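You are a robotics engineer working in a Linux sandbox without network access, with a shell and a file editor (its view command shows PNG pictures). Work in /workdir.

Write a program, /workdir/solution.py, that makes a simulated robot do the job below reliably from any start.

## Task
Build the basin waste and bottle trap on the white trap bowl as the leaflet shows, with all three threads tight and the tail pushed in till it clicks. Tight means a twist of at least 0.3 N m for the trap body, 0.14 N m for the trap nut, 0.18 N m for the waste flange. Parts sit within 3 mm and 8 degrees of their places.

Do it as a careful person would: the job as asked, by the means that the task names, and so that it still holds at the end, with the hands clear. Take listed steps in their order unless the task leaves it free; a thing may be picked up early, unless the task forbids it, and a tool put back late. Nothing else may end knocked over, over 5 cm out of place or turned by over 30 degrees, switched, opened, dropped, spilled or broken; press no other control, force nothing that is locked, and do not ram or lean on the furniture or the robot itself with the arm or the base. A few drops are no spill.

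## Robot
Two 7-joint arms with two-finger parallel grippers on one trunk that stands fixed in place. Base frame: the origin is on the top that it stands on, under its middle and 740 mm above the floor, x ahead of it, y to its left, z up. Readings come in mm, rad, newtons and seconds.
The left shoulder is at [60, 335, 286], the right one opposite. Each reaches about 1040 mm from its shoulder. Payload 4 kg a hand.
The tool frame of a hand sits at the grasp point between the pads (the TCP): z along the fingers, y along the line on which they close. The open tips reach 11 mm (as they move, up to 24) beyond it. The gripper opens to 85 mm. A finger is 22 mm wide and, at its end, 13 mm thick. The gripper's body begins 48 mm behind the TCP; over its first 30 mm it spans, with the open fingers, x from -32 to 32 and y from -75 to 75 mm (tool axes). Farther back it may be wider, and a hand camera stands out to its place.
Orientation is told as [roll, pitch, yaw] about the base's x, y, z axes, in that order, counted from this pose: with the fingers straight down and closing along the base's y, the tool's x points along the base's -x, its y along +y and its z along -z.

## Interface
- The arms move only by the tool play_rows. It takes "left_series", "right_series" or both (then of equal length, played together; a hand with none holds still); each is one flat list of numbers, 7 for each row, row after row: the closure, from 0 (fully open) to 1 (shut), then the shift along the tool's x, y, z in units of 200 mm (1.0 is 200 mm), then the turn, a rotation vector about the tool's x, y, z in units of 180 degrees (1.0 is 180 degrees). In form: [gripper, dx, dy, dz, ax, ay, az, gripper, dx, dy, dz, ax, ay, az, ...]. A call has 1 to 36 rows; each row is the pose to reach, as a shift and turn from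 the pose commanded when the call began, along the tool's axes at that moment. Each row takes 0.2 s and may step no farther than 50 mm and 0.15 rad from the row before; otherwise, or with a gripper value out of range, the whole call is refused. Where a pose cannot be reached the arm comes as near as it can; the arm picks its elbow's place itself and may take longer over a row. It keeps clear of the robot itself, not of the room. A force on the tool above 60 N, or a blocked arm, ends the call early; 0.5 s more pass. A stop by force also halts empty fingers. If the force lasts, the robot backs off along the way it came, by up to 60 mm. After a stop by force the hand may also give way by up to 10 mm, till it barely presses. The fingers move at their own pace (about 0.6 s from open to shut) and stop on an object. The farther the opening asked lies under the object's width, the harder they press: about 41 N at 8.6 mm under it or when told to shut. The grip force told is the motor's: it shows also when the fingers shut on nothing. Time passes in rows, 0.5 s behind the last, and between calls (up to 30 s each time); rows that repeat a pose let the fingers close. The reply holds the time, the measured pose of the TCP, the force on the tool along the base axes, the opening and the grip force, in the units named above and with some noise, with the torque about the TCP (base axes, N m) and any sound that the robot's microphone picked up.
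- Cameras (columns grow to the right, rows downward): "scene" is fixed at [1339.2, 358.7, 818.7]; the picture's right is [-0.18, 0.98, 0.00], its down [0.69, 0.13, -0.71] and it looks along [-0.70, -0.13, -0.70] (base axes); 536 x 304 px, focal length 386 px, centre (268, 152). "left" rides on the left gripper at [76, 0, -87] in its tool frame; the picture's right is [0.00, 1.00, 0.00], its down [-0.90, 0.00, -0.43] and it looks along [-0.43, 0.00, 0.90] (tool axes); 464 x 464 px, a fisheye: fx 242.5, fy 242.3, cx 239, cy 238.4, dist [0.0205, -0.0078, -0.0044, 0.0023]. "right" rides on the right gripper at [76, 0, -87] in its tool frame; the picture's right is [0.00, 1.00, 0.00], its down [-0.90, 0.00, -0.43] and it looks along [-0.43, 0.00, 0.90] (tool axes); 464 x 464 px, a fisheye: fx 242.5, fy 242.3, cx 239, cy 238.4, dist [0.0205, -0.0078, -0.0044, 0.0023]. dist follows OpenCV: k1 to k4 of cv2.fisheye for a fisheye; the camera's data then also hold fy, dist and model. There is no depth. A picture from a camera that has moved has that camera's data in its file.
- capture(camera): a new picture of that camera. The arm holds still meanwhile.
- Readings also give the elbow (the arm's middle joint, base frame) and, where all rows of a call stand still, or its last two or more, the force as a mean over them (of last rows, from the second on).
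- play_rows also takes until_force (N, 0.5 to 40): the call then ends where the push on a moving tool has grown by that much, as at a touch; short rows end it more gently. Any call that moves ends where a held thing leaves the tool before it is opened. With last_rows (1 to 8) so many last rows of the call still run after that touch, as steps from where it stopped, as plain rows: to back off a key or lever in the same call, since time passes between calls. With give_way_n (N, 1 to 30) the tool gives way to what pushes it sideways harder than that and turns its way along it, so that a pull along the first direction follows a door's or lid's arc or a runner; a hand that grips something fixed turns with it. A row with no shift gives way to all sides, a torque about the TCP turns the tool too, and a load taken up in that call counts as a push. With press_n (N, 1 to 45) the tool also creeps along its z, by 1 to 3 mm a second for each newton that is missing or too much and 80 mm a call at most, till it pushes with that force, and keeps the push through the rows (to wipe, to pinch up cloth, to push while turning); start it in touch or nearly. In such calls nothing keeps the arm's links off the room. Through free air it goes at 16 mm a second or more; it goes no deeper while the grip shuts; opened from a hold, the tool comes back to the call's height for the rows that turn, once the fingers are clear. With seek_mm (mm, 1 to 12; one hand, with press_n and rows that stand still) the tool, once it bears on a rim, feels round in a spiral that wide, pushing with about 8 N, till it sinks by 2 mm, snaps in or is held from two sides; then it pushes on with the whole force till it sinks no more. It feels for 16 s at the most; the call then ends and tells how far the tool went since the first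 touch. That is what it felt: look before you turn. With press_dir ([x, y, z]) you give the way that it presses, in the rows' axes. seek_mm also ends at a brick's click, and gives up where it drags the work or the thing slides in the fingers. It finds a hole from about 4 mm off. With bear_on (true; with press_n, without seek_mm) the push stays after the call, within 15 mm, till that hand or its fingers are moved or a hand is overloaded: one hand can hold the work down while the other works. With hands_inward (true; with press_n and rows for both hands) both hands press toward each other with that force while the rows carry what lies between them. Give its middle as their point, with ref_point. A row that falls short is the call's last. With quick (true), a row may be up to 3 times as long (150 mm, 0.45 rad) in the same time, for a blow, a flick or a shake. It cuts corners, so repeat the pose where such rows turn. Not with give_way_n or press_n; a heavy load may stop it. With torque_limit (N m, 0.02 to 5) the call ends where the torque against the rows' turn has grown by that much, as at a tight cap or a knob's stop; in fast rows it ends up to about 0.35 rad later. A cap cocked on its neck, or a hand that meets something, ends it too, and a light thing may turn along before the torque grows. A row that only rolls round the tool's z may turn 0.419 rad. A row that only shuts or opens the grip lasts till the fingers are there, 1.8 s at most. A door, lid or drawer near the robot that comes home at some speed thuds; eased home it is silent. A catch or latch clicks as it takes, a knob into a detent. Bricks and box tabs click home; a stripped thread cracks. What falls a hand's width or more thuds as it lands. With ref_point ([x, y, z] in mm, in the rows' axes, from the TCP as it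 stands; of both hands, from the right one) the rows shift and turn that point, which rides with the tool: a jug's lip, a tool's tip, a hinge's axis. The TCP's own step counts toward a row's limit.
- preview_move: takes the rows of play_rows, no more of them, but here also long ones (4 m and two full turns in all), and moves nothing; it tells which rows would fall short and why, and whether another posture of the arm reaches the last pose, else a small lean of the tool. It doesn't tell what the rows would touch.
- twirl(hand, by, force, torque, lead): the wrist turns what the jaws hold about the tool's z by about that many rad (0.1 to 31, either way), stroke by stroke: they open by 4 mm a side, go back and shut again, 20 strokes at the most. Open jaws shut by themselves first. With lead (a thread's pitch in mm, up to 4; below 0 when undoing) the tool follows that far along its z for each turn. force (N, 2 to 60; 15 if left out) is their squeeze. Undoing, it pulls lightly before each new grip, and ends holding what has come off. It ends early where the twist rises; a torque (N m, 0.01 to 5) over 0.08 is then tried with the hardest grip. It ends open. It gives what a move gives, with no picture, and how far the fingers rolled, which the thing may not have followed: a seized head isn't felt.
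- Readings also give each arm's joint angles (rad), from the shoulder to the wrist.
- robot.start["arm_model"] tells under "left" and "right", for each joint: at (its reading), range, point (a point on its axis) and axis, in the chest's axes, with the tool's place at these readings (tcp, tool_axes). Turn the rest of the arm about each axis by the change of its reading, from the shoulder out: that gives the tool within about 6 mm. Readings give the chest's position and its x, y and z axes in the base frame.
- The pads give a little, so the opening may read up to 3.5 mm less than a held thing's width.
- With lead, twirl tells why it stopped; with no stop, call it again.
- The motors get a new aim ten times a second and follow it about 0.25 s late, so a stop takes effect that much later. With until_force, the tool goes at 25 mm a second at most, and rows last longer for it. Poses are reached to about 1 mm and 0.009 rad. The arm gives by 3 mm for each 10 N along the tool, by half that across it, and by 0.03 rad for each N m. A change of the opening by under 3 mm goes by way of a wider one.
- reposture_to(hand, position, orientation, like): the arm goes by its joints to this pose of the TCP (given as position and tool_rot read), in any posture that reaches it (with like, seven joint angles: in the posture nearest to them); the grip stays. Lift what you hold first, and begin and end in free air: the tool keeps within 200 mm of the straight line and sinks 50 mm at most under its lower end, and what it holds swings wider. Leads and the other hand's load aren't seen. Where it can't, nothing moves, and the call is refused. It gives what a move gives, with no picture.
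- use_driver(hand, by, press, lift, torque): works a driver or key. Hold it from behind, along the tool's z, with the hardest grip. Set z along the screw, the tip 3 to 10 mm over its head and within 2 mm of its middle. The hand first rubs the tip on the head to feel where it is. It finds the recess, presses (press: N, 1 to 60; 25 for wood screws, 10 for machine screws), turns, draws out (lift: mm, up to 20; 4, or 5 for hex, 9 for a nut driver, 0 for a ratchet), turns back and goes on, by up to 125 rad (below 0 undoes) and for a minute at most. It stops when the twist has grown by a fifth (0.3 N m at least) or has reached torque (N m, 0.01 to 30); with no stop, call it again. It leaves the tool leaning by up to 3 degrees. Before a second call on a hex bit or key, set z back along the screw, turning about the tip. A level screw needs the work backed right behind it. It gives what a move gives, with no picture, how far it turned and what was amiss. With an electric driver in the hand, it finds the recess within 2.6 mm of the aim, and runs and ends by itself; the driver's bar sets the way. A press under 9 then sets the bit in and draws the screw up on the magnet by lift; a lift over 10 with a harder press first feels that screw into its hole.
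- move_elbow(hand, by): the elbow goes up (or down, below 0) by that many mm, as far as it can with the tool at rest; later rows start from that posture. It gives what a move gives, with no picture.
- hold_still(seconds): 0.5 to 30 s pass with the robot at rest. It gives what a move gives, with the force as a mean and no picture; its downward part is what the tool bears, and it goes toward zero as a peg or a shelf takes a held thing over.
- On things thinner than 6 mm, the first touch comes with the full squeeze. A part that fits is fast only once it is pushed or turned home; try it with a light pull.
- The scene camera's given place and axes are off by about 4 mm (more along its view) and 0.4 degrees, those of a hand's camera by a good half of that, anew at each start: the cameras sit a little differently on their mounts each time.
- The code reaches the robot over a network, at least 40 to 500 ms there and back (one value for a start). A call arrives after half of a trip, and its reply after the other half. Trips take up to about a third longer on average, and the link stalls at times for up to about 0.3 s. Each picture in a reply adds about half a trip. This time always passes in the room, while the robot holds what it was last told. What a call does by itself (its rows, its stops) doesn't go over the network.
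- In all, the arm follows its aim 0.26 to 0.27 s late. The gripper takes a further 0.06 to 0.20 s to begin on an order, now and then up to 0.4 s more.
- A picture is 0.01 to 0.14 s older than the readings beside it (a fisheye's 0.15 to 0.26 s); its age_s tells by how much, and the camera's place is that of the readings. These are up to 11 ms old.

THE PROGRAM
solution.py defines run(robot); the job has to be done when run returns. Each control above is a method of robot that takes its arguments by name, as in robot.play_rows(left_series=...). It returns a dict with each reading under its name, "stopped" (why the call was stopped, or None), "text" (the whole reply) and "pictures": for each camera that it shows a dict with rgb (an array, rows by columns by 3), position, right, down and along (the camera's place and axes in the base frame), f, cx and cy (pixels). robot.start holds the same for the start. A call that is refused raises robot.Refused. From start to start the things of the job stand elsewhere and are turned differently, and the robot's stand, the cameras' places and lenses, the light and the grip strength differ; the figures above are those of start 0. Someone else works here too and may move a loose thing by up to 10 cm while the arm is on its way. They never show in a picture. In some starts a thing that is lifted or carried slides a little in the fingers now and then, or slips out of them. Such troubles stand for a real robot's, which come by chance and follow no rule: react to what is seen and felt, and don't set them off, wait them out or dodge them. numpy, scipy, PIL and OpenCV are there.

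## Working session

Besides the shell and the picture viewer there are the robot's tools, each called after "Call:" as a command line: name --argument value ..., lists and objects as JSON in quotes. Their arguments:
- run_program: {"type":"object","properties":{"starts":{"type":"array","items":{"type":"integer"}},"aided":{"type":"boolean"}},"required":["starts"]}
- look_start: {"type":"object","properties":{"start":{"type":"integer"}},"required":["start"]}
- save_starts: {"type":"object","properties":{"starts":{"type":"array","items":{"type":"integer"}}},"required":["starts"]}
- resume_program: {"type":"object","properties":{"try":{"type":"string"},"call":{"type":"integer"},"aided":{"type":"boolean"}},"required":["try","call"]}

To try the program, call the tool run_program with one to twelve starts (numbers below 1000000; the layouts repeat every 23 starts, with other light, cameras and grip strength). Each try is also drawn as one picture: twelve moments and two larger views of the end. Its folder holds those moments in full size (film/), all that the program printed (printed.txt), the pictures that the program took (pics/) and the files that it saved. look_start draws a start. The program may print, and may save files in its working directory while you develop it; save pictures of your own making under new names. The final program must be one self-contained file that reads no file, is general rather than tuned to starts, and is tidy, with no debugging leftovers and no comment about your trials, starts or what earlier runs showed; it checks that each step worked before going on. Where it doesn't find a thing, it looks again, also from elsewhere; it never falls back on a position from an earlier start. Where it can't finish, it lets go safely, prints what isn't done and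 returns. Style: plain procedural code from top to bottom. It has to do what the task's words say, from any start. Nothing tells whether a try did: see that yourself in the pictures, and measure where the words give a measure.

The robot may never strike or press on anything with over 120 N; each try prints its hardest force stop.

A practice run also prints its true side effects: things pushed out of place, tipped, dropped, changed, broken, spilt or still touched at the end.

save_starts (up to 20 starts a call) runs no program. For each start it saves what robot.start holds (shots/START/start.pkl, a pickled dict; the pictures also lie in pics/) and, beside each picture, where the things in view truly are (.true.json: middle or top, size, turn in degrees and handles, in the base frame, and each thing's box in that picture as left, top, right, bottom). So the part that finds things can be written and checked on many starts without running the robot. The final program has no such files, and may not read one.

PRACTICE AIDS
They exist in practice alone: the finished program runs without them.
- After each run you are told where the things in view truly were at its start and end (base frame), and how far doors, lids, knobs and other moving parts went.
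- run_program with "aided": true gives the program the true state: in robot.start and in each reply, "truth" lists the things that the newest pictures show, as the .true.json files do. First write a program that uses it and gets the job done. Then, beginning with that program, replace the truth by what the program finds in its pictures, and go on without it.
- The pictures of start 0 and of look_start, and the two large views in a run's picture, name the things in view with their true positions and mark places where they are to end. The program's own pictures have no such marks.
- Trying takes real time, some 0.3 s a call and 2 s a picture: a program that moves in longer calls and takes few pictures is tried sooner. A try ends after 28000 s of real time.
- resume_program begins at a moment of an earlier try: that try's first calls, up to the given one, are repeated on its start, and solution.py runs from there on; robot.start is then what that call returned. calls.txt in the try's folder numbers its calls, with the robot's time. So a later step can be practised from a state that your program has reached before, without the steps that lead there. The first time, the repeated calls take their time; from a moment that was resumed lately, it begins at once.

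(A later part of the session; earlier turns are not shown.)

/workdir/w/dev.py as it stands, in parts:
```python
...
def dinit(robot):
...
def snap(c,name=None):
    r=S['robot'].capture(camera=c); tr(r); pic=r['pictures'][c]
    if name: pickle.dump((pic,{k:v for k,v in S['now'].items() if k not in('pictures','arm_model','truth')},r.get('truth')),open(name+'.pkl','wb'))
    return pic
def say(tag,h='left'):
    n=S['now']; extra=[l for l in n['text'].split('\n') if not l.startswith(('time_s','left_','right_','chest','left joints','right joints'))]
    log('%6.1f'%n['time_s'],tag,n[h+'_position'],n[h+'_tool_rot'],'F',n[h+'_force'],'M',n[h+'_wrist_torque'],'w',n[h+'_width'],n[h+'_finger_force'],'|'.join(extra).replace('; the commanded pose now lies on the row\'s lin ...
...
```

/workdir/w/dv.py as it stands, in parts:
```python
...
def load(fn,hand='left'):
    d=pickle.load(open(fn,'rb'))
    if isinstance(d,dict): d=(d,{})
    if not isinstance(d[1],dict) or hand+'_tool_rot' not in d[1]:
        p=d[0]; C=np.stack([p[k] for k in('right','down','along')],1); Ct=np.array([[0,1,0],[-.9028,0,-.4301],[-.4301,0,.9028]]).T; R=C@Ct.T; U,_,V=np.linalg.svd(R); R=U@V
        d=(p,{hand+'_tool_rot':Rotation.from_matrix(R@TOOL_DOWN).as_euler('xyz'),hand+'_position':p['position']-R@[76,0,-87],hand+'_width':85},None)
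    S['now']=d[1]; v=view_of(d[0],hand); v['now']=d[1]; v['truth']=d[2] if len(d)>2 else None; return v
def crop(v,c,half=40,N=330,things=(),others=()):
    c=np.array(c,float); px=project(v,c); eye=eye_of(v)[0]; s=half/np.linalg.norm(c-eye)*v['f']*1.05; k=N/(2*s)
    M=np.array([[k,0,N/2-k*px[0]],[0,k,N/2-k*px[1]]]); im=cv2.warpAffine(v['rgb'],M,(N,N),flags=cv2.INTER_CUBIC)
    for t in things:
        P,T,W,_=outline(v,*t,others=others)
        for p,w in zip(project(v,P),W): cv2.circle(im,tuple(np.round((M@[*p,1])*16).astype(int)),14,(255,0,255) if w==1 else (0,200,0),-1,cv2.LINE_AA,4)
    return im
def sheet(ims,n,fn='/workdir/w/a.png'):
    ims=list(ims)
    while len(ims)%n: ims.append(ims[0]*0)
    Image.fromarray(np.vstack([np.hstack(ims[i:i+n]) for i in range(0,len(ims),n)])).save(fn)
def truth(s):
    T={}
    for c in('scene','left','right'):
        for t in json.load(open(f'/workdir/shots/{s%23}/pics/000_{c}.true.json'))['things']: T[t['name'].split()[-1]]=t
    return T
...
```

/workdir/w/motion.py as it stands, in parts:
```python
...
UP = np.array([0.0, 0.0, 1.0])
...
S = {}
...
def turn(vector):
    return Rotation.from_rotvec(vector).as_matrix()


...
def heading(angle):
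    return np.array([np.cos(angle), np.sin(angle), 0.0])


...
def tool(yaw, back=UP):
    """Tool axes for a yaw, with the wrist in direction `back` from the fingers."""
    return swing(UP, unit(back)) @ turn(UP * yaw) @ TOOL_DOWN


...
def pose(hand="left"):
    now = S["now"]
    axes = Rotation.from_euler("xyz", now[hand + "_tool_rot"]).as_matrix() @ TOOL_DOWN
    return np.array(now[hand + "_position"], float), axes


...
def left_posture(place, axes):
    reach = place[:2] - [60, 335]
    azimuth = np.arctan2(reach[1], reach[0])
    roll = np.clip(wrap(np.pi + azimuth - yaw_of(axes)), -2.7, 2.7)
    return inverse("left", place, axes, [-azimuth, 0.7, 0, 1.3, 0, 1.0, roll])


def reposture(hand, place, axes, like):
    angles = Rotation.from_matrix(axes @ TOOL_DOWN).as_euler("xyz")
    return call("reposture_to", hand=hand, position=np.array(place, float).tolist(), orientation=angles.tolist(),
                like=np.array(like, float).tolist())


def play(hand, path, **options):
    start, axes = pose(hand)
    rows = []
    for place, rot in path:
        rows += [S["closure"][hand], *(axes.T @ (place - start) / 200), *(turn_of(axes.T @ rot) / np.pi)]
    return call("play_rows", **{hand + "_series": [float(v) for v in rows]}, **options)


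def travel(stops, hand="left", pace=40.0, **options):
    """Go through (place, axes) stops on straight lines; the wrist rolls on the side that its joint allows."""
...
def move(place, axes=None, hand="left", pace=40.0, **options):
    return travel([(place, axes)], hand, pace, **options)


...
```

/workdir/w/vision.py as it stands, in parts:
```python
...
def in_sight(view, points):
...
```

View /workdir/runs/017_start6/film.png

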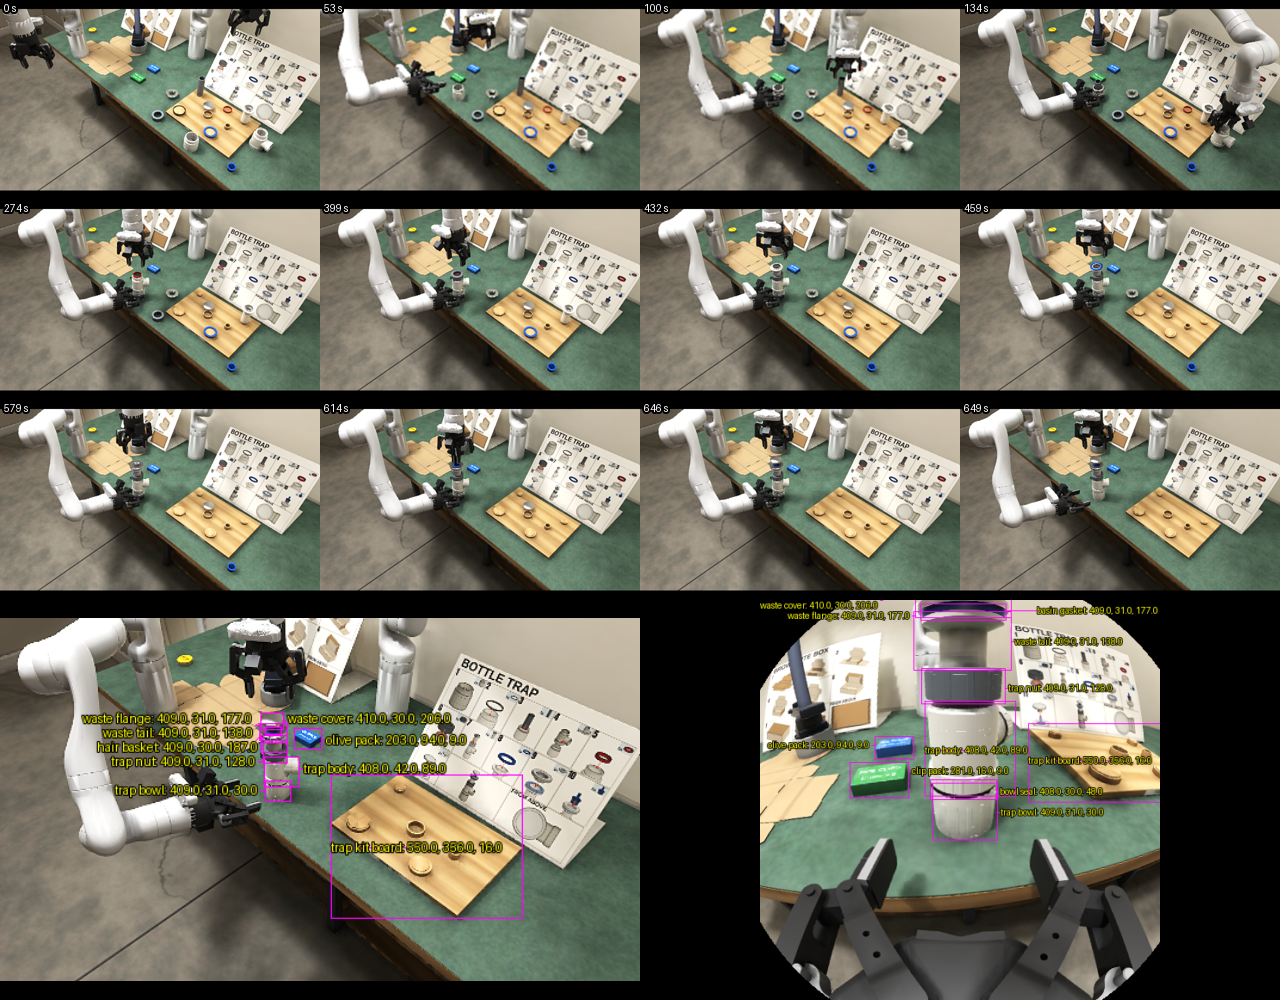

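```bash
cd /workdir && sed -n 14,30p runs/017_start8/calls.txt | cut -c1-250; python3 - <<'E'
exec(open('w/dv.py').read())
d=pickle.load(open('shots/0/start.pkl','rb')); S['chest']=np.array(d['chest position']); S['model']={h:{k:np.array(v) for k,v in d['arm_model'][h].items()} for h in('left','right')}
print(S['model']['left']['range'])
for x in (260,290,328,360,400):
    for z in (20,120,250):
        print(x,z,left_posture(np.array([x,317.,z]),tool(np.pi)))
# distance of parts to the leaflet's foot line
for s in range(23):
    T=truth(s); L=T['leaflet']; R=turn(UP*np.radians(L['yaw'])); o=[]
    for n,t in T.items():
        if n in PROFILE:
            l=(np.array(t['centre'])-L['centre'])@R
            d=np.hypot(max(abs(l[0])-210,0),-l[1]-96.5)
            if d<95: o.append((n,int(d),int(l[0])))
    print(s,o,end=';')
E
```

```text
14 26.8 s play_rows
15 27.8 s play_rows
16 28.8 s play_rows
17 29.7 s play_rows
18 31.3 s play_rows
19 33.0 s play_rows
20 33.2 s capture
21 34.9 s play_rows
22 35.1 s capture
23 35.4 s capture
24 37.9 s play_rows
25 45.9 s play_rows
26 53.9 s play_rows
27 61.9 s play_rows
28 69.8 s play_rows
29 77.8 s play_rows
30 85.8 s play_rows
[[-3.05  3.05]
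 [-2.2   2.2 ]
 [-3.05  3.05]
 [ 0.03  2.53]
 [-3.05  3.05]
 [-2.04  2.04]
 [-3.05  3.05]]
260 20 None
260 120 None
260 250 [ 0.04 -0.19 -0.01  2.22 -0.    1.11 -0.05]
290 20 None
290 120 None
290 250 [ 0.03 -0.12 -0.02  2.16 -0.    1.09 -0.05]
328 20 None
328 120 [ 0.03  0.24 -0.02  2.33  0.01  0.57 -0.05]
328 250 [ 0.03 -0.02 -0.02  2.08 -0.    1.08 -0.04]
360 20 [ 0.04  0.59 -0.01  2.34  0.02  0.22 -0.06]
360 120 [ 0.03  0.3  -0.02  2.24  0.01  0.6  -0.05]
360 250 [ 0.02  0.05 -0.02  2.    0.    1.09 -0.04]
400 20 [ 0.03  0.62 -0.01  2.21  0.01  0.31 -0.05]
400 120 [ 0.02  0.36 -0.01  2.12  0.01  0.65 -0.04]
400 250 [ 0.02  0.14 -0.01  1.9   0.    1.1  -0.04]
0 [('tail', 94, -5)];1 [('body', 79, 70), ('tail', 76, -18), ('flange', 78, -153)];2 [('body', 77, -196), ('tail', 84, -57)];3 [];4 [('body', 84, -242), ('tail', 68, -121)];5 [('washer', 60, -44), ('cover', 73, -130)];6 [('tube', 72, -164), ('washer', 57, -16), ('tail', 64, 72)];7 [('body', 79, -182), ('tail', 78, -42)];8 [('washer', 65, -221), ('cover', 72, -118)];9 [];10 [('basket', 92, 95), ('body', 91, -136), ('nut', 67, -277), ('tail', 74, -38)];11 [('cover', 92, -8)];12 [('bowl', 82, 55), ('body', 85, -258), ('tail', 71, -119)];13 [];14 [];15 [];16 [];17 [];18 [('tail', 89, -54)];19 [('nut', 68, -274)];20 [('body', 89, -156)];21 [('tail', 85, 22)];22 [];
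```

View /workdir/runs/017_start8/film.png

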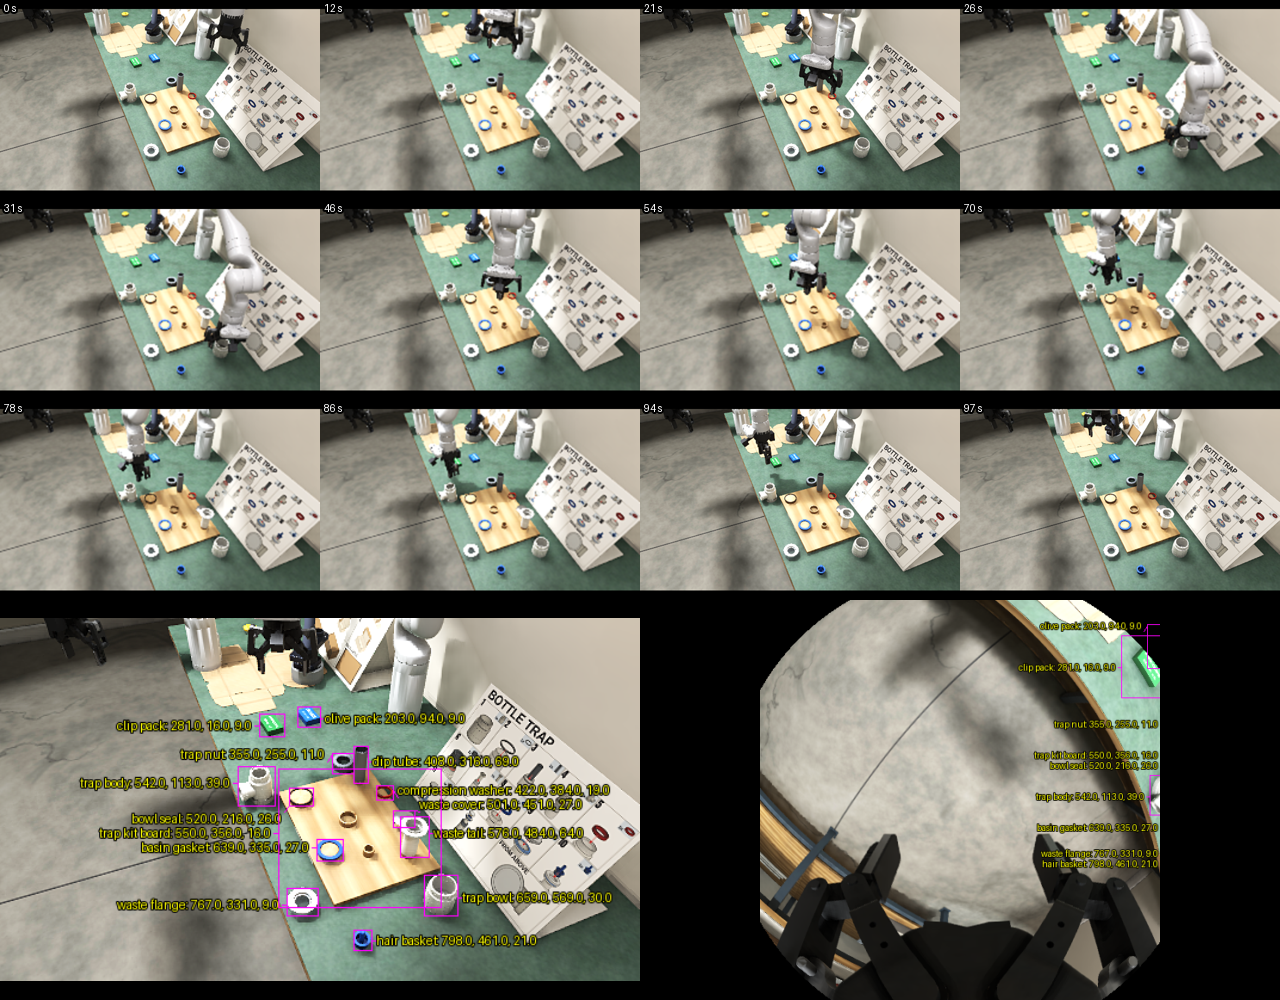

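```bash
cd /workdir
cat > w/t8.py <<'E'
exec(open('w/dv.py').read())
ims=[]
for s in range(23,35):
    ims.append(load(f'runs/016_start{s}/sv4.pkl')['rgb'])
sheet(ims,4)
E
python3 w/t8.py
```

```text
(no output)
```

View /workdir/w/a.png

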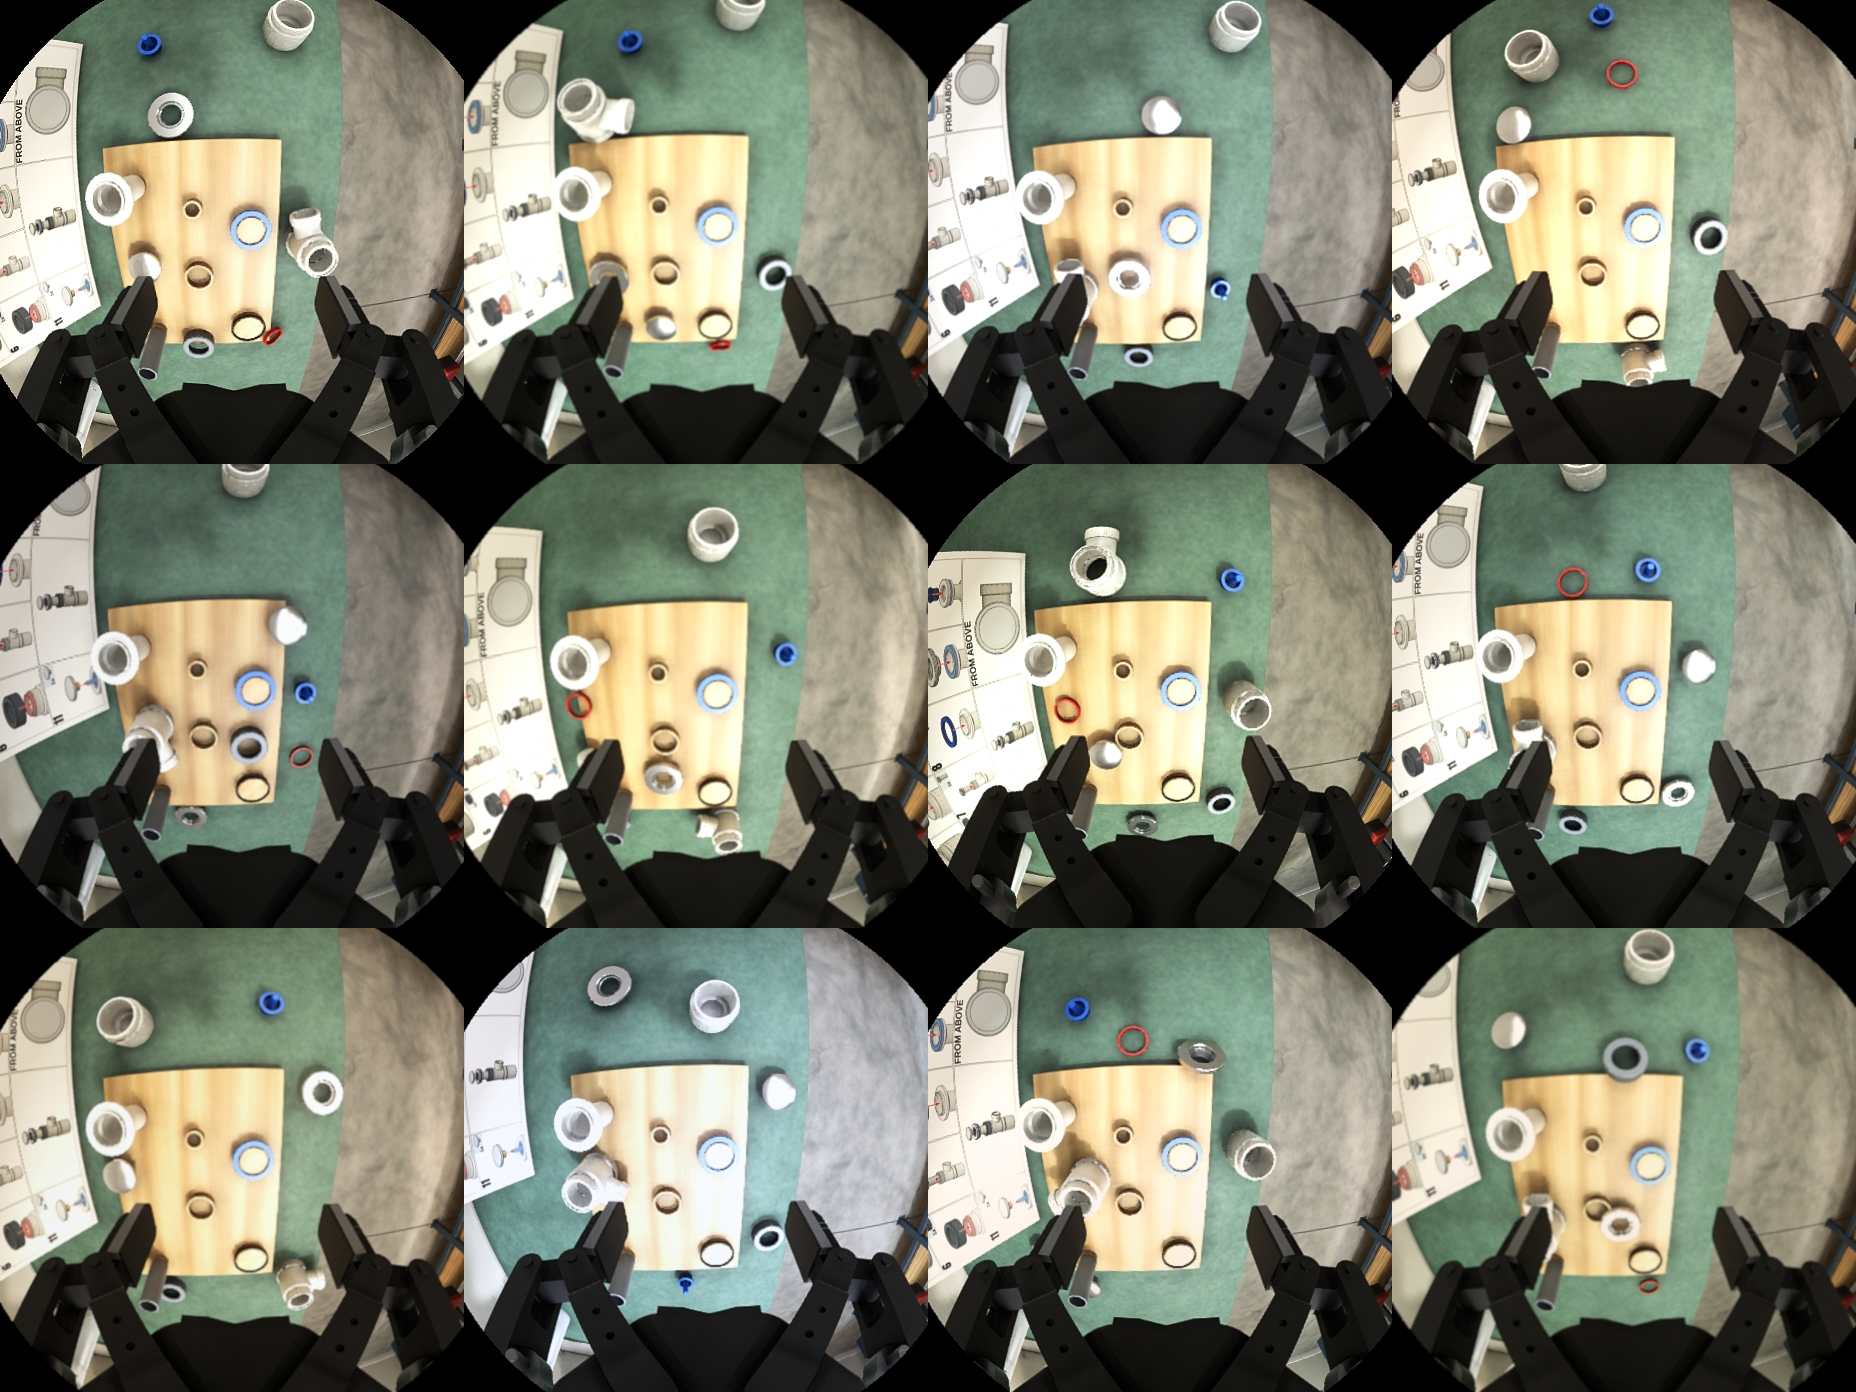

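```bash
cd /workdir && cat > w/aid.py <<'E'
V=[(430,340,250,135,0),(600,440,250,135,0),(730,540,230,135,.35),(760,540,230,215,.45),(640,380,230,225,.1),(640,260,230,300,0),(460,230,230,225,0),(420,70,230,225,0),(380,130,230,135,0)]
N='tube seal body washer nut tail gasket flange basket cover bowl'.split()
def still(): play('left',[pose()]*1)
def run(robot):
    dinit(robot); p=pose()[0]
    travel([([p[0],p[1],max(p[2],330)],None),([480,330,330],None)]); p=np.array([480,330,300.]); R=tool(np.radians(135)); reposture('left',p,R,left_posture(p,R)); say('rep')
    for k,(x,y,z,yaw,t) in enumerate(V):
        az=np.arctan2(y-335,x-60); R=tool(np.radians(yaw),UP*np.cos(t)-heading(az)*np.sin(t))
        move([x,y,z],R); still(); say('v'); snap('left','sv%d'%k)
    T=dict(S['T']); sg=1
    for n in sorted(N,key=lambda n:T[n]['centre'][0]+T[n]['centre'][1]):
        c=np.array(T[n]['centre'],float); az=np.arctan2(c[1]-335,c[0]-60); h=max(T[n]['foot_top_z'][1]+60,135)-c[2]
        for k,dy in enumerate((-1.0*sg,1.0*sg)):
            for t in np.arange(0,.7,.1):
                back=UP*np.cos(t)-heading(az)*np.sin(t); R=tool(az+np.pi+dy,back); p=c+back*h/back[2]
                if left_posture(p,R) is not None: break
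            else: R=tool(az+np.pi+dy); p=c+UP*(h+30)
            q=pose()[0]; H=max(q[2],p[2],150)
            travel([(p,R)] if k else [([q[0],q[1],H],None),([p[0],p[1],H],R),(p,R)]); still(); say(n); snap('left',n+str(k))
        sg=-sg
E
cat w/motion.py w/dev.py w/aid0.py w/aid.py > solution.py
```

```text
(no output)
```

Call:
run_program --starts '[35,36,37,38,39,40,41,42,43,44,45,46]' --aided true

```text
start 35: the program ran to its end; ended at 122 s after 95 calls; force stops 0; side effects: none; picture: runs/018_start35/film.png
truly, at the start (base frame, mm): trap bowl middle [708.0, 600.0, 30.0], turned -130.0 degrees; bowl seal middle [520.0, 216.0, 26.0], turned 45.0 degrees; dip tube middle [408.0, 316.0, 69.0], turned 45.0 degrees; compression washer middle [664.0, 507.0, 5.0], turned 92.0 degrees; basin gasket middle [639.0, 335.0, 27.0], turned 45.0 degrees; hair basket middle [736.0, 425.0, 21.0], turned 163.0 degrees; waste cover middle [818.0, 572.0, 13.0], turned 146.0 degrees; trap body middle [478.0, 386.0, 53.0], turned 45.0 degrees; trap nut middle [360.0, 269.0, 11.0], turned 163.0 degrees; waste tail middle [576.0, 484.0, 64.0], turned 45.0 degrees; waste flange middle [618.0, 180.0, 9.0], turned 59.0 degrees; trap leaflet middle [542.0, 687.0, 133.0], turned 45.0 degrees; trap kit board middle [550.0, 356.0, 16.0], turned 45.0 degrees
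truly, at the end (base frame, mm): trap bowl middle [708.0, 600.0, 30.0], turned -130.0 degrees; bowl seal middle [520.0, 216.0, 26.0], turned 45.0 degrees; dip tube middle [408.0, 316.0, 69.0], turned 45.0 degrees; compression washer middle [664.0, 507.0, 5.0], turned 92.0 degrees; basin gasket middle [639.0, 335.0, 27.0], turned 45.0 degrees; hair basket middle [736.0, 425.0, 21.0], turned 163.0 degrees; waste cover middle [818.0, 572.0, 13.0], turned 146.0 degrees; trap body middle [478.0, 386.0, 53.0], turned 45.0 degrees; trap nut middle [360.0, 269.0, 11.0], turned 163.0 degrees; waste flange middle [618.0, 180.0, 9.0], turned 59.0 degrees; trap leaflet middle [542.0, 687.0, 133.0], turned 45.0 degrees; trap kit board middle [550.0, 356.0, 16.0], turned 45.0 degrees

start 36: the program ran to its end; ended at 146 s after 95 calls; force stops 0; side effects: none; picture: runs/018_start36/film.png
truly, at the start (base frame, mm): trap bowl middle [804.0, 672.0, 30.0], turned -102.0 degrees; bowl seal middle [520.0, 216.0, 26.0], turned 45.0 degrees; dip tube middle [408.0, 316.0, 69.0], turned 45.0 degrees; compression washer middle [699.0, 457.0, 13.0], turned 69.0 degrees; basin gasket middle [639.0, 335.0, 27.0], turned 45.0 degrees; hair basket middle [493.0, 142.0, 21.0], turned -27.0 degrees; waste cover middle [769.0, 328.0, 13.0], turned -39.0 degrees; trap body middle [488.0, 408.0, 53.0], turned -132.0 degrees; trap nut middle [364.0, 247.0, 11.0], turned -112.0 degrees; waste tail middle [576.0, 484.0, 64.0], turned 45.0 degrees; waste flange middle [640.0, 219.0, 9.0], turned -76.0 degrees; trap leaflet middle [415.0, 603.0, 133.0], turned 43.0 degrees; trap kit board middle [550.0, 356.0, 16.0], turned 45.0 degrees
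truly, at the end (base frame, mm): trap bowl middle [804.0, 672.0, 30.0], turned -102.0 degrees; bowl seal middle [520.0, 216.0, 26.0], turned 45.0 degrees; dip tube middle [408.0, 316.0, 69.0], turned 45.0 degrees; compression washer middle [699.0, 457.0, 13.0], turned 69.0 degrees; basin gasket middle [639.0, 335.0, 27.0], turned 45.0 degrees; hair basket middle [493.0, 142.0, 21.0], turned -27.0 degrees; waste cover middle [769.0, 328.0, 13.0], turned -39.0 degrees; trap body middle [488.0, 408.0, 53.0], turned -132.0 degrees; trap nut middle [364.0, 247.0, 11.0], turned -112.0 degrees; waste tail middle [576.0, 484.0, 64.0], turned 45.0 degrees; waste flange middle [640.0, 219.0, 9.0], turned -76.0 degrees; trap leaflet middle [415.0, 603.0, 133.0], turned 43.0 degrees; trap kit board middle [550.0, 356.0, 16.0], turned 45.0 degrees

start 37: the program ran to its end; ended at 144 s after 95 calls; force stops 0; side effects: none; picture: runs/018_start37/film.png
truly, at the start (base frame, mm): trap bowl middle [819.0, 504.0, 30.0], turned 52.0 degrees; bowl seal middle [509.0, 231.0, 26.0], turned 43.0 degrees; dip tube middle [402.0, 335.0, 69.0], turned 43.0 degrees; compression washer middle [455.0, 282.0, 19.0], turned -81.0 degrees; basin gasket middle [633.0, 345.0, 27.0], turned 43.0 degrees; hair basket middle [721.0, 518.0, 21.0], turned -109.0 degrees; waste cover middle [715.0, 315.0, 13.0], turned -131.0 degrees; trap body middle [465.0, 142.0, 39.0], turned -73.0 degrees; trap nut middle [390.0, 241.0, 11.0], turned -102.0 degrees; waste tail middle [576.0, 497.0, 64.0], turned 43.0 degrees; waste flange middle [513.0, 393.0, 24.0], turned -168.0 degrees; trap leaflet middle [480.0, 706.0, 133.0], turned 41.0 degrees; trap kit board middle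 [544.0, 370.0, 16.0], turned 43.0 degrees
truly, at the end (base frame, mm): trap bowl middle [819.0, 504.0, 30.0], turned 52.0 degrees; bowl seal middle [509.0, 231.0, 26.0], turned 43.0 degrees; dip tube middle [402.0, 335.0, 69.0], turned 43.0 degrees; compression washer middle [455.0, 282.0, 19.0], turned -81.0 degrees; basin gasket middle [633.0, 345.0, 27.0], turned 43.0 degrees; hair basket middle [721.0, 518.0, 21.0], turned -109.0 degrees; waste cover middle [715.0, 315.0, 13.0], turned -131.0 degrees; trap body middle [465.0, 142.0, 39.0], turned -73.0 degrees; trap nut middle [390.0, 241.0, 11.0], turned -102.0 degrees; waste tail middle [576.0, 497.0, 64.0], turned 43.0 degrees; waste flange middle [513.0, 393.0, 24.0], turned -168.0 degrees; trap kit board middle [544.0, 370.0, 16.0], turned 43.0 degrees; trap leaflet middle [480.0, 706.0, 133.0], turned 41.0 degrees

start 38: the program ran to its end; ended at 137 s after 95 calls; force stops 0; side effects: none; picture: runs/018_start38/film.png
truly, at the start (base frame, mm): trap bowl middle [700.0, 583.0, 30.0], turned -5.0 degrees; bowl seal middle [517.0, 217.0, 26.0], turned 47.0 degrees; dip tube middle [401.0, 313.0, 69.0], turned 47.0 degrees; compression washer middle [644.0, 244.0, 5.0], turned 157.0 degrees; basin gasket middle [631.0, 340.0, 27.0], turned 47.0 degrees; hair basket middle [693.0, 282.0, 21.0], turned -4.0 degrees; waste cover middle [541.0, 142.0, 13.0], turned -148.0 degrees; trap body middle [754.0, 462.0, 26.0], turned -40.0 degrees; trap nut middle [457.0, 379.0, 25.0], turned -113.0 degrees; waste tail middle [563.0, 488.0, 64.0], turned 47.0 degrees; waste flange middle [785.0, 532.0, 9.0], turned 62.0 degrees; trap leaflet middle [501.0, 726.0, 133.0], turned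 49.0 degrees; trap kit board middle [541.0, 358.0, 16.0], turned 47.0 degrees
truly, at the end (base frame, mm): trap bowl middle [700.0, 583.0, 30.0], turned -5.0 degrees; bowl seal middle [517.0, 217.0, 26.0], turned 47.0 degrees; dip tube middle [401.0, 313.0, 69.0], turned 47.0 degrees; compression washer middle [644.0, 244.0, 5.0], turned 157.0 degrees; basin gasket middle [631.0, 340.0, 27.0], turned 47.0 degrees; hair basket middle [693.0, 282.0, 21.0], turned -4.0 degrees; waste cover middle [541.0, 142.0, 13.0], turned -148.0 degrees; trap body middle [754.0, 462.0, 26.0], turned -40.0 degrees; trap nut middle [457.0, 379.0, 25.0], turned -113.0 degrees; waste tail middle [563.0, 488.0, 64.0], turned 47.0 degrees; waste flange middle [785.0, 532.0, 9.0], turned 62.0 degrees; trap kit board middle [541.0, 358.0, 16.0], turned 47.0 degrees; trap leaflet middle [501.0, 726.0, 133.0], turned 49.0 degrees

start 39: the program ran to its end; ended at 154 s after 95 calls; force stops 0; side effects: none; picture: runs/018_start39/film.png
truly, at the start (base frame, mm): trap bowl middle [821.0, 598.0, 30.0], turned 54.0 degrees; bowl seal middle [555.0, 251.0, 26.0], turned 45.0 degrees; dip tube middle [444.0, 351.0, 69.0], turned 45.0 degrees; compression washer middle [729.0, 609.0, 5.0], turned -37.0 degrees; basin gasket middle [674.0, 370.0, 27.0], turned 45.0 degrees; hair basket middle [451.0, 250.0, 21.0], turned 135.0 degrees; waste cover middle [594.0, 194.0, 13.0], turned 45.0 degrees; trap body middle [536.0, 456.0, 53.0], turned -137.0 degrees; trap nut middle [496.0, 211.0, 18.0], turned -49.0 degrees; waste tail middle [612.0, 520.0, 64.0], turned 45.0 degrees; waste flange middle [369.0, 401.0, 9.0], turned -50.0 degrees; trap leaflet middle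 [486.0, 712.0, 133.0], turned 48.0 degrees; trap kit board middle [585.0, 391.0, 16.0], turned 45.0 degrees
truly, at the end (base frame, mm): trap bowl middle [821.0, 598.0, 30.0], turned 54.0 degrees; bowl seal middle [555.0, 251.0, 26.0], turned 45.0 degrees; dip tube middle [444.0, 351.0, 69.0], turned 45.0 degrees; compression washer middle [729.0, 609.0, 5.0], turned -37.0 degrees; basin gasket middle [674.0, 370.0, 27.0], turned 45.0 degrees; hair basket middle [451.0, 250.0, 21.0], turned 135.0 degrees; waste cover middle [594.0, 194.0, 13.0], turned 45.0 degrees; trap body middle [536.0, 456.0, 53.0], turned -137.0 degrees; trap nut middle [496.0, 211.0, 18.0], turned -49.0 degrees; waste tail middle [612.0, 520.0, 64.0], turned 45.0 degrees; waste flange middle [369.0, 401.0, 9.0], turned -50.0 degrees; trap kit board middle [585.0, 391.0, 16.0], turned 45.0 degrees; trap leaflet middle [486.0, 712.0, 133.0], turned 48.0 degrees

start 40: the program ran to its end; ended at 122 s after 95 calls; force stops 0; side effects: none; picture: runs/018_start40/film.png
truly, at the start (base frame, mm): trap bowl middle [726.0, 601.0, 30.0], turned -9.0 degrees; bowl seal middle [520.0, 216.0, 26.0], turned 45.0 degrees; dip tube middle [408.0, 316.0, 69.0], turned 45.0 degrees; compression washer middle [661.0, 516.0, 5.0], turned -96.0 degrees; basin gasket middle [639.0, 335.0, 27.0], turned 45.0 degrees; hair basket middle [830.0, 504.0, 21.0], turned 12.0 degrees; waste cover middle [684.0, 282.0, 13.0], turned 47.0 degrees; trap body middle [325.0, 156.0, 25.0], turned -76.0 degrees; trap nut middle [521.0, 388.0, 25.0], turned -110.0 degrees; waste tail middle [576.0, 484.0, 64.0], turned 45.0 degrees; waste flange middle [574.0, 284.0, 23.0], turned -31.0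 degrees; trap leaflet middle [419.0, 607.0, 133.0], turned 37.0 degrees
truly, at the end (base frame, mm): trap bowl middle [726.0, 601.0, 30.0], turned -9.0 degrees; bowl seal middle [520.0, 216.0, 26.0], turned 45.0 degrees; dip tube middle [408.0, 316.0, 69.0], turned 45.0 degrees; compression washer middle [661.0, 516.0, 5.0], turned -96.0 degrees; basin gasket middle [639.0, 335.0, 27.0], turned 45.0 degrees; hair basket middle [830.0, 504.0, 21.0], turned 12.0 degrees; waste cover middle [684.0, 282.0, 13.0], turned 47.0 degrees; trap body middle [325.0, 156.0, 25.0], turned -76.0 degrees; trap nut middle [521.0, 388.0, 25.0], turned -110.0 degrees; waste tail middle [576.0, 484.0, 64.0], turned 45.0 degrees; waste flange middle [574.0, 284.0, 23.0], turned -31.0 degrees; trap kit board middle [550.0, 356.0, 16.0], turned 45.0 degrees; trap leaflet middle [419.0, 607.0, 133.0], turned 37.0 degrees

start 41: the program ran to its end; ended at 150 s after 95 calls; force stops 0; side effects: none; picture: runs/018_start41/film.png
truly, at the start (base frame, mm): trap bowl middle [806.0, 550.0, 30.0], turned -46.0 degrees; bowl seal middle [525.0, 209.0, 26.0], turned 46.0 degrees; dip tube middle [412.0, 309.0, 69.0], turned 46.0 degrees; compression washer middle [558.0, 155.0, 5.0], turned -108.0 degrees; basin gasket middle [642.0, 329.0, 27.0], turned 46.0 degrees; hair basket middle [625.0, 202.0, 21.0], turned -115.0 degrees; waste cover middle [739.0, 446.0, 13.0], turned 128.0 degrees; trap body middle [697.0, 574.0, 39.0], turned -101.0 degrees; trap nut middle [758.0, 357.0, 18.0], turned -146.0 degrees; waste tail middle [579.0, 478.0, 64.0], turned 46.0 degrees; waste flange middle [320.0, 335.0, 9.0], turned 93.0 degrees; trap leaflet middle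 [486.0, 648.0, 133.0], turned 45.0 degrees; trap kit board middle [553.0, 350.0, 16.0], turned 46.0 degrees
truly, at the end (base frame, mm): trap bowl middle [806.0, 550.0, 30.0], turned -46.0 degrees; bowl seal middle [525.0, 209.0, 26.0], turned 46.0 degrees; dip tube middle [412.0, 309.0, 69.0], turned 46.0 degrees; compression washer middle [558.0, 155.0, 5.0], turned -108.0 degrees; basin gasket middle [642.0, 329.0, 27.0], turned 46.0 degrees; hair basket middle [625.0, 202.0, 21.0], turned -115.0 degrees; waste cover middle [739.0, 446.0, 13.0], turned 128.0 degrees; trap body middle [697.0, 574.0, 39.0], turned -101.0 degrees; trap nut middle [758.0, 357.0, 18.0], turned -146.0 degrees; waste tail middle [579.0, 478.0, 64.0], turned 46.0 degrees; waste flange middle [320.0, 335.0, 9.0], turned 93.0 degrees; trap leaflet middle [486.0, 648.0, 133.0], turned 45.0 degrees; trap kit board middle [553.0, 350.0, 16.0], turned 46.0 degrees

start 42: the program ran to its end; ended at 127 s after 95 calls; force stops 0; side effects: none; picture: runs/018_start42/film.png
truly, at the start (base frame, mm): trap bowl middle [730.0, 517.0, 30.0], turned 70.0 degrees; bowl seal middle [520.0, 216.0, 26.0], turned 45.0 degrees; dip tube middle [408.0, 316.0, 69.0], turned 45.0 degrees; compression washer middle [661.0, 590.0, 5.0], turned 12.0 degrees; basin gasket middle [639.0, 335.0, 27.0], turned 45.0 degrees; hair basket middle [579.0, 177.0, 21.0], turned 77.0 degrees; waste cover middle [742.0, 329.0, 13.0], turned 152.0 degrees; trap body middle [694.0, 270.0, 39.0], turned -48.0 degrees; trap nut middle [326.0, 364.0, 11.0], turned -94.0 degrees; waste tail middle [576.0, 484.0, 64.0], turned 45.0 degrees; waste flange middle [540.0, 337.0, 26.0], turned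 45.0 degrees; trap leaflet middle [421.0, 648.0, 133.0], turned 48.0 degrees; trap kit board middle [550.0, 356.0, 16.0], turned 45.0 degrees
truly, at the end (base frame, mm): trap bowl middle [730.0, 517.0, 30.0], turned 70.0 degrees; bowl seal middle [520.0, 216.0, 26.0], turned 45.0 degrees; dip tube middle [408.0, 316.0, 69.0], turned 45.0 degrees; compression washer middle [661.0, 590.0, 5.0], turned 12.0 degrees; basin gasket middle [639.0, 335.0, 27.0], turned 45.0 degrees; hair basket middle [579.0, 177.0, 21.0], turned 77.0 degrees; waste cover middle [742.0, 329.0, 13.0], turned 152.0 degrees; trap body middle [694.0, 270.0, 39.0], turned -48.0 degrees; trap nut middle [326.0, 364.0, 11.0], turned -94.0 degrees; waste tail middle [576.0, 484.0, 64.0], turned 45.0 degrees; waste flange middle [540.0, 337.0, 26.0], turned 45.0 degrees; trap leaflet middle [421.0, 648.0, 133.0], turned 48.0 degrees; trap kit board middle [550.0, 356.0, 16.0], turned 45.0 degrees

start 43: the program ran to its end; ended at 125 s after 95 calls; force stops 0; side effects: none; picture: runs/018_start43/film.png
truly, at the start (base frame, mm): trap bowl middle [709.0, 539.0, 30.0], turned -1.0 degrees; bowl seal middle [520.0, 216.0, 26.0], turned 45.0 degrees; dip tube middle [408.0, 316.0, 69.0], turned 45.0 degrees; compression washer middle [360.0, 240.0, 5.0], turned -58.0 degrees; basin gasket middle [639.0, 335.0, 27.0], turned 45.0 degrees; hair basket middle [734.0, 299.0, 21.0], turned -19.0 degrees; waste cover middle [754.0, 622.0, 13.0], turned 146.0 degrees; trap body middle [503.0, 430.0, 53.0], turned 22.0 degrees; trap nut middle [583.0, 281.0, 25.0], turned -122.0 degrees; waste tail middle [576.0, 484.0, 64.0], turned 45.0 degrees; waste flange middle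 [722.0, 405.0, 23.0], turned -156.0 degrees; trap leaflet middle [482.0, 672.0, 133.0], turned 45.0 degrees; trap kit board middle [550.0, 356.0, 16.0], turned 45.0 degrees
truly, at the end (base frame, mm): trap bowl middle [709.0, 539.0, 30.0], turned -1.0 degrees; bowl seal middle [520.0, 216.0, 26.0], turned 45.0 degrees; dip tube middle [408.0, 316.0, 69.0], turned 45.0 degrees; compression washer middle [360.0, 240.0, 5.0], turned -58.0 degrees; basin gasket middle [639.0, 335.0, 27.0], turned 45.0 degrees; hair basket middle [734.0, 299.0, 21.0], turned -19.0 degrees; waste cover middle [754.0, 622.0, 13.0], turned 146.0 degrees; trap body middle [503.0, 430.0, 53.0], turned 22.0 degrees; trap nut middle [583.0, 281.0, 25.0], turned -122.0 degrees; waste tail middle [576.0, 484.0, 64.0], turned 45.0 degrees; waste flange middle [722.0, 405.0, 23.0], turned -156.0 degrees; trap leaflet middle [482.0, 672.0, 133.0], turned 45.0 degrees; trap kit board middle [550.0, 356.0, 16.0], turned 45.0 degrees

start 44: the program ran to its end; ended at 128 s after 95 calls; force stops 0; side effects: none; picture: runs/018_start44/film.png
truly, at the start (base frame, mm): trap bowl middle [826.0, 482.0, 30.0], turned 111.0 degrees; bowl seal middle [520.0, 216.0, 26.0], turned 45.0 degrees; dip tube middle [408.0, 316.0, 69.0], turned 45.0 degrees; compression washer middle [631.0, 249.0, 12.0], turned -66.0 degrees; basin gasket middle [639.0, 335.0, 27.0], turned 45.0 degrees; hair basket middle [776.0, 430.0, 16.0], turned 129.0 degrees; waste cover middle [658.0, 528.0, 13.0], turned 56.0 degrees; trap body middle [326.0, 302.0, 39.0], turned 147.0 degrees; trap nut middle [746.0, 305.0, 11.0], turned -148.0 degrees; waste tail middle [576.0, 484.0, 64.0], turned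 45.0 degrees; waste flange middle [549.0, 130.0, 9.0], turned -8.0 degrees; trap leaflet middle [444.0, 611.0, 133.0], turned 39.0 degrees; trap kit board middle [550.0, 356.0, 16.0], turned 45.0 degrees
truly, at the end (base frame, mm): trap bowl middle [826.0, 482.0, 30.0], turned 111.0 degrees; bowl seal middle [520.0, 216.0, 26.0], turned 45.0 degrees; dip tube middle [408.0, 316.0, 69.0], turned 45.0 degrees; compression washer middle [631.0, 249.0, 12.0], turned -66.0 degrees; basin gasket middle [639.0, 335.0, 27.0], turned 45.0 degrees; hair basket middle [776.0, 430.0, 16.0], turned 129.0 degrees; waste cover middle [658.0, 528.0, 13.0], turned 56.0 degrees; trap body middle [326.0, 302.0, 39.0], turned 147.0 degrees; trap nut middle [746.0, 305.0, 11.0], turned -148.0 degrees; waste tail middle [576.0, 484.0, 64.0], turned 45.0 degrees; waste flange middle [549.0, 130.0, 9.0], turned -8.0 degrees; trap kit board middle [550.0, 356.0, 16.0], turned 45.0 degrees; trap leaflet middle [444.0, 611.0, 133.0], turned 39.0 degrees

start 45: the program ran to its end; ended at 138 s after 95 calls; force stops 0; side effects: none; picture: runs/018_start45/film.png
truly, at the start (base frame, mm): trap bowl middle [857.0, 512.0, 30.0], turned 179.0 degrees; bowl seal middle [520.0, 216.0, 26.0], turned 45.0 degrees; dip tube middle [408.0, 316.0, 69.0], turned 45.0 degrees; compression washer middle [620.0, 201.0, 5.0], turned -168.0 degrees; basin gasket middle [639.0, 335.0, 27.0], turned 45.0 degrees; hair basket middle [687.0, 260.0, 21.0], turned 118.0 degrees; waste cover middle [741.0, 394.0, 27.0], turned -34.0 degrees; trap body middle [707.0, 495.0, 39.0], turned 60.0 degrees; trap nut middle [427.0, 168.0, 11.0], turned -150.0 degrees; waste tail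 middle [576.0, 484.0, 64.0], turned 45.0 degrees; waste flange middle [348.0, 368.0, 9.0], turned 169.0 degrees; trap leaflet middle [472.0, 685.0, 133.0], turned 51.0 degrees; trap kit board middle [550.0, 356.0, 16.0], turned 45.0 degrees
truly, at the end (base frame, mm): trap bowl middle [857.0, 512.0, 30.0], turned 179.0 degrees; bowl seal middle [520.0, 216.0, 26.0], turned 45.0 degrees; dip tube middle [408.0, 316.0, 69.0], turned 45.0 degrees; compression washer middle [620.0, 201.0, 5.0], turned -168.0 degrees; basin gasket middle [639.0, 335.0, 27.0], turned 45.0 degrees; hair basket middle [687.0, 260.0, 21.0], turned 118.0 degrees; waste cover middle [741.0, 394.0, 27.0], turned -34.0 degrees; trap body middle [707.0, 495.0, 39.0], turned 60.0 degrees; trap nut middle [427.0, 168.0, 11.0], turned -150.0 degrees; waste tail middle [576.0, 484.0, 64.0], turned 45.0 degrees; waste flange middle [348.0, 368.0, 9.0], turned 169.0 degrees; trap kit board middle [550.0, 356.0, 16.0], turned 45.0 degrees; trap leaflet middle [472.0, 685.0, 133.0], turned 51.0 degrees

start 46: the program ran to its end; ended at 124 s after 95 calls; force stops 0; side effects: none; picture: runs/018_start46/film.png
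truly, at the start (base frame, mm): trap bowl middle [863.0, 496.0, 30.0], turned 124.0 degrees; bowl seal middle [520.0, 216.0, 26.0], turned 45.0 degrees; dip tube middle [408.0, 316.0, 69.0], turned 45.0 degrees; compression washer middle [528.0, 160.0, 13.0], turned -110.0 degrees; basin gasket middle [639.0, 335.0, 27.0], turned 45.0 degrees; hair basket middle [726.0, 603.0, 21.0], turned -99.0 degrees; waste cover middle [500.0, 404.0, 27.0], turned 94.0 degrees; trap body middle [685.0, 270.0, 39.0], turned 60.0 degrees; trap nut middle [437.0, 251.0, 25.0], turned -125.0 degrees; waste tail middle [576.0, 484.0, 64.0], turned 45.0 degrees; waste flange middle [675.0, 511.0, 9.0], turned -138.0 degrees; trap leaflet middle [452.0, 630.0, 133.0], turned 42.0 degrees; trap kit board middle [550.0, 356.0, 16.0], turned 45.0 degrees
truly, at the end (base frame, mm): trap bowl middle [863.0, 496.0, 30.0], turned 124.0 degrees; bowl seal middle [520.0, 216.0, 26.0], turned 45.0 degrees; dip tube middle [408.0, 316.0, 69.0], turned 45.0 degrees; compression washer middle [528.0, 160.0, 13.0], turned -110.0 degrees; basin gasket middle [639.0, 335.0, 27.0], turned 45.0 degrees; hair basket middle [726.0, 603.0, 21.0], turned -99.0 degrees; waste cover middle [500.0, 404.0, 27.0], turned 94.0 degrees; trap body middle [685.0, 270.0, 39.0], turned 60.0 degrees; trap nut middle [437.0, 251.0, 25.0], turned -125.0 degrees; waste tail middle [576.0, 484.0, 64.0], turned 45.0 degrees; waste flange middle [675.0, 511.0, 9.0], turned -138.0 degrees; trap kit board middle [550.0, 356.0, 16.0], turned 45.0 degrees; trap leaflet middle [452.0, 630.0, 133.0], turned 42.0 degrees
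```

```bash
cd /workdir
grep -l -E "stopped|reach" runs/018*/log.txt
```

```text
(no output)
```

```bash
cd /workdir && cat > w/t8.py <<'E'
exec(open('w/dv.py').read())
ims=[]; R=turn(UP*np.radians(45)); c=np.array([550,356,0])
pegs=[(-120.2,-77.8),(-128.7,72.1),(48.1,-77.8),(108.9,72.1),(-20.5,-6.4),(60.8,-5.7)]
vs=[load(f) for f in sorted(glob.glob('runs/017_start6/*.pkl')) if any(k in f for k in('cover_pre','cover_held','basket_pre','flange_pre','gasket_held','tail_held','cover_shut','gasket_pre'))]
for u,w in pegs:
    p=c+R@[u,w,24]; ok=[v for v in vs if in_sight(v,p[None])[0]]; ok.sort(key=lambda v:np.linalg.norm(v['position']-p))
    ims.append([crop(v,p,34,250) for v in (ok*2)[:2]])
sheet([i[0] for i in ims]+[i[1] for i in ims],6)
E
python3 w/t8.py
```

```text
(no output)
```

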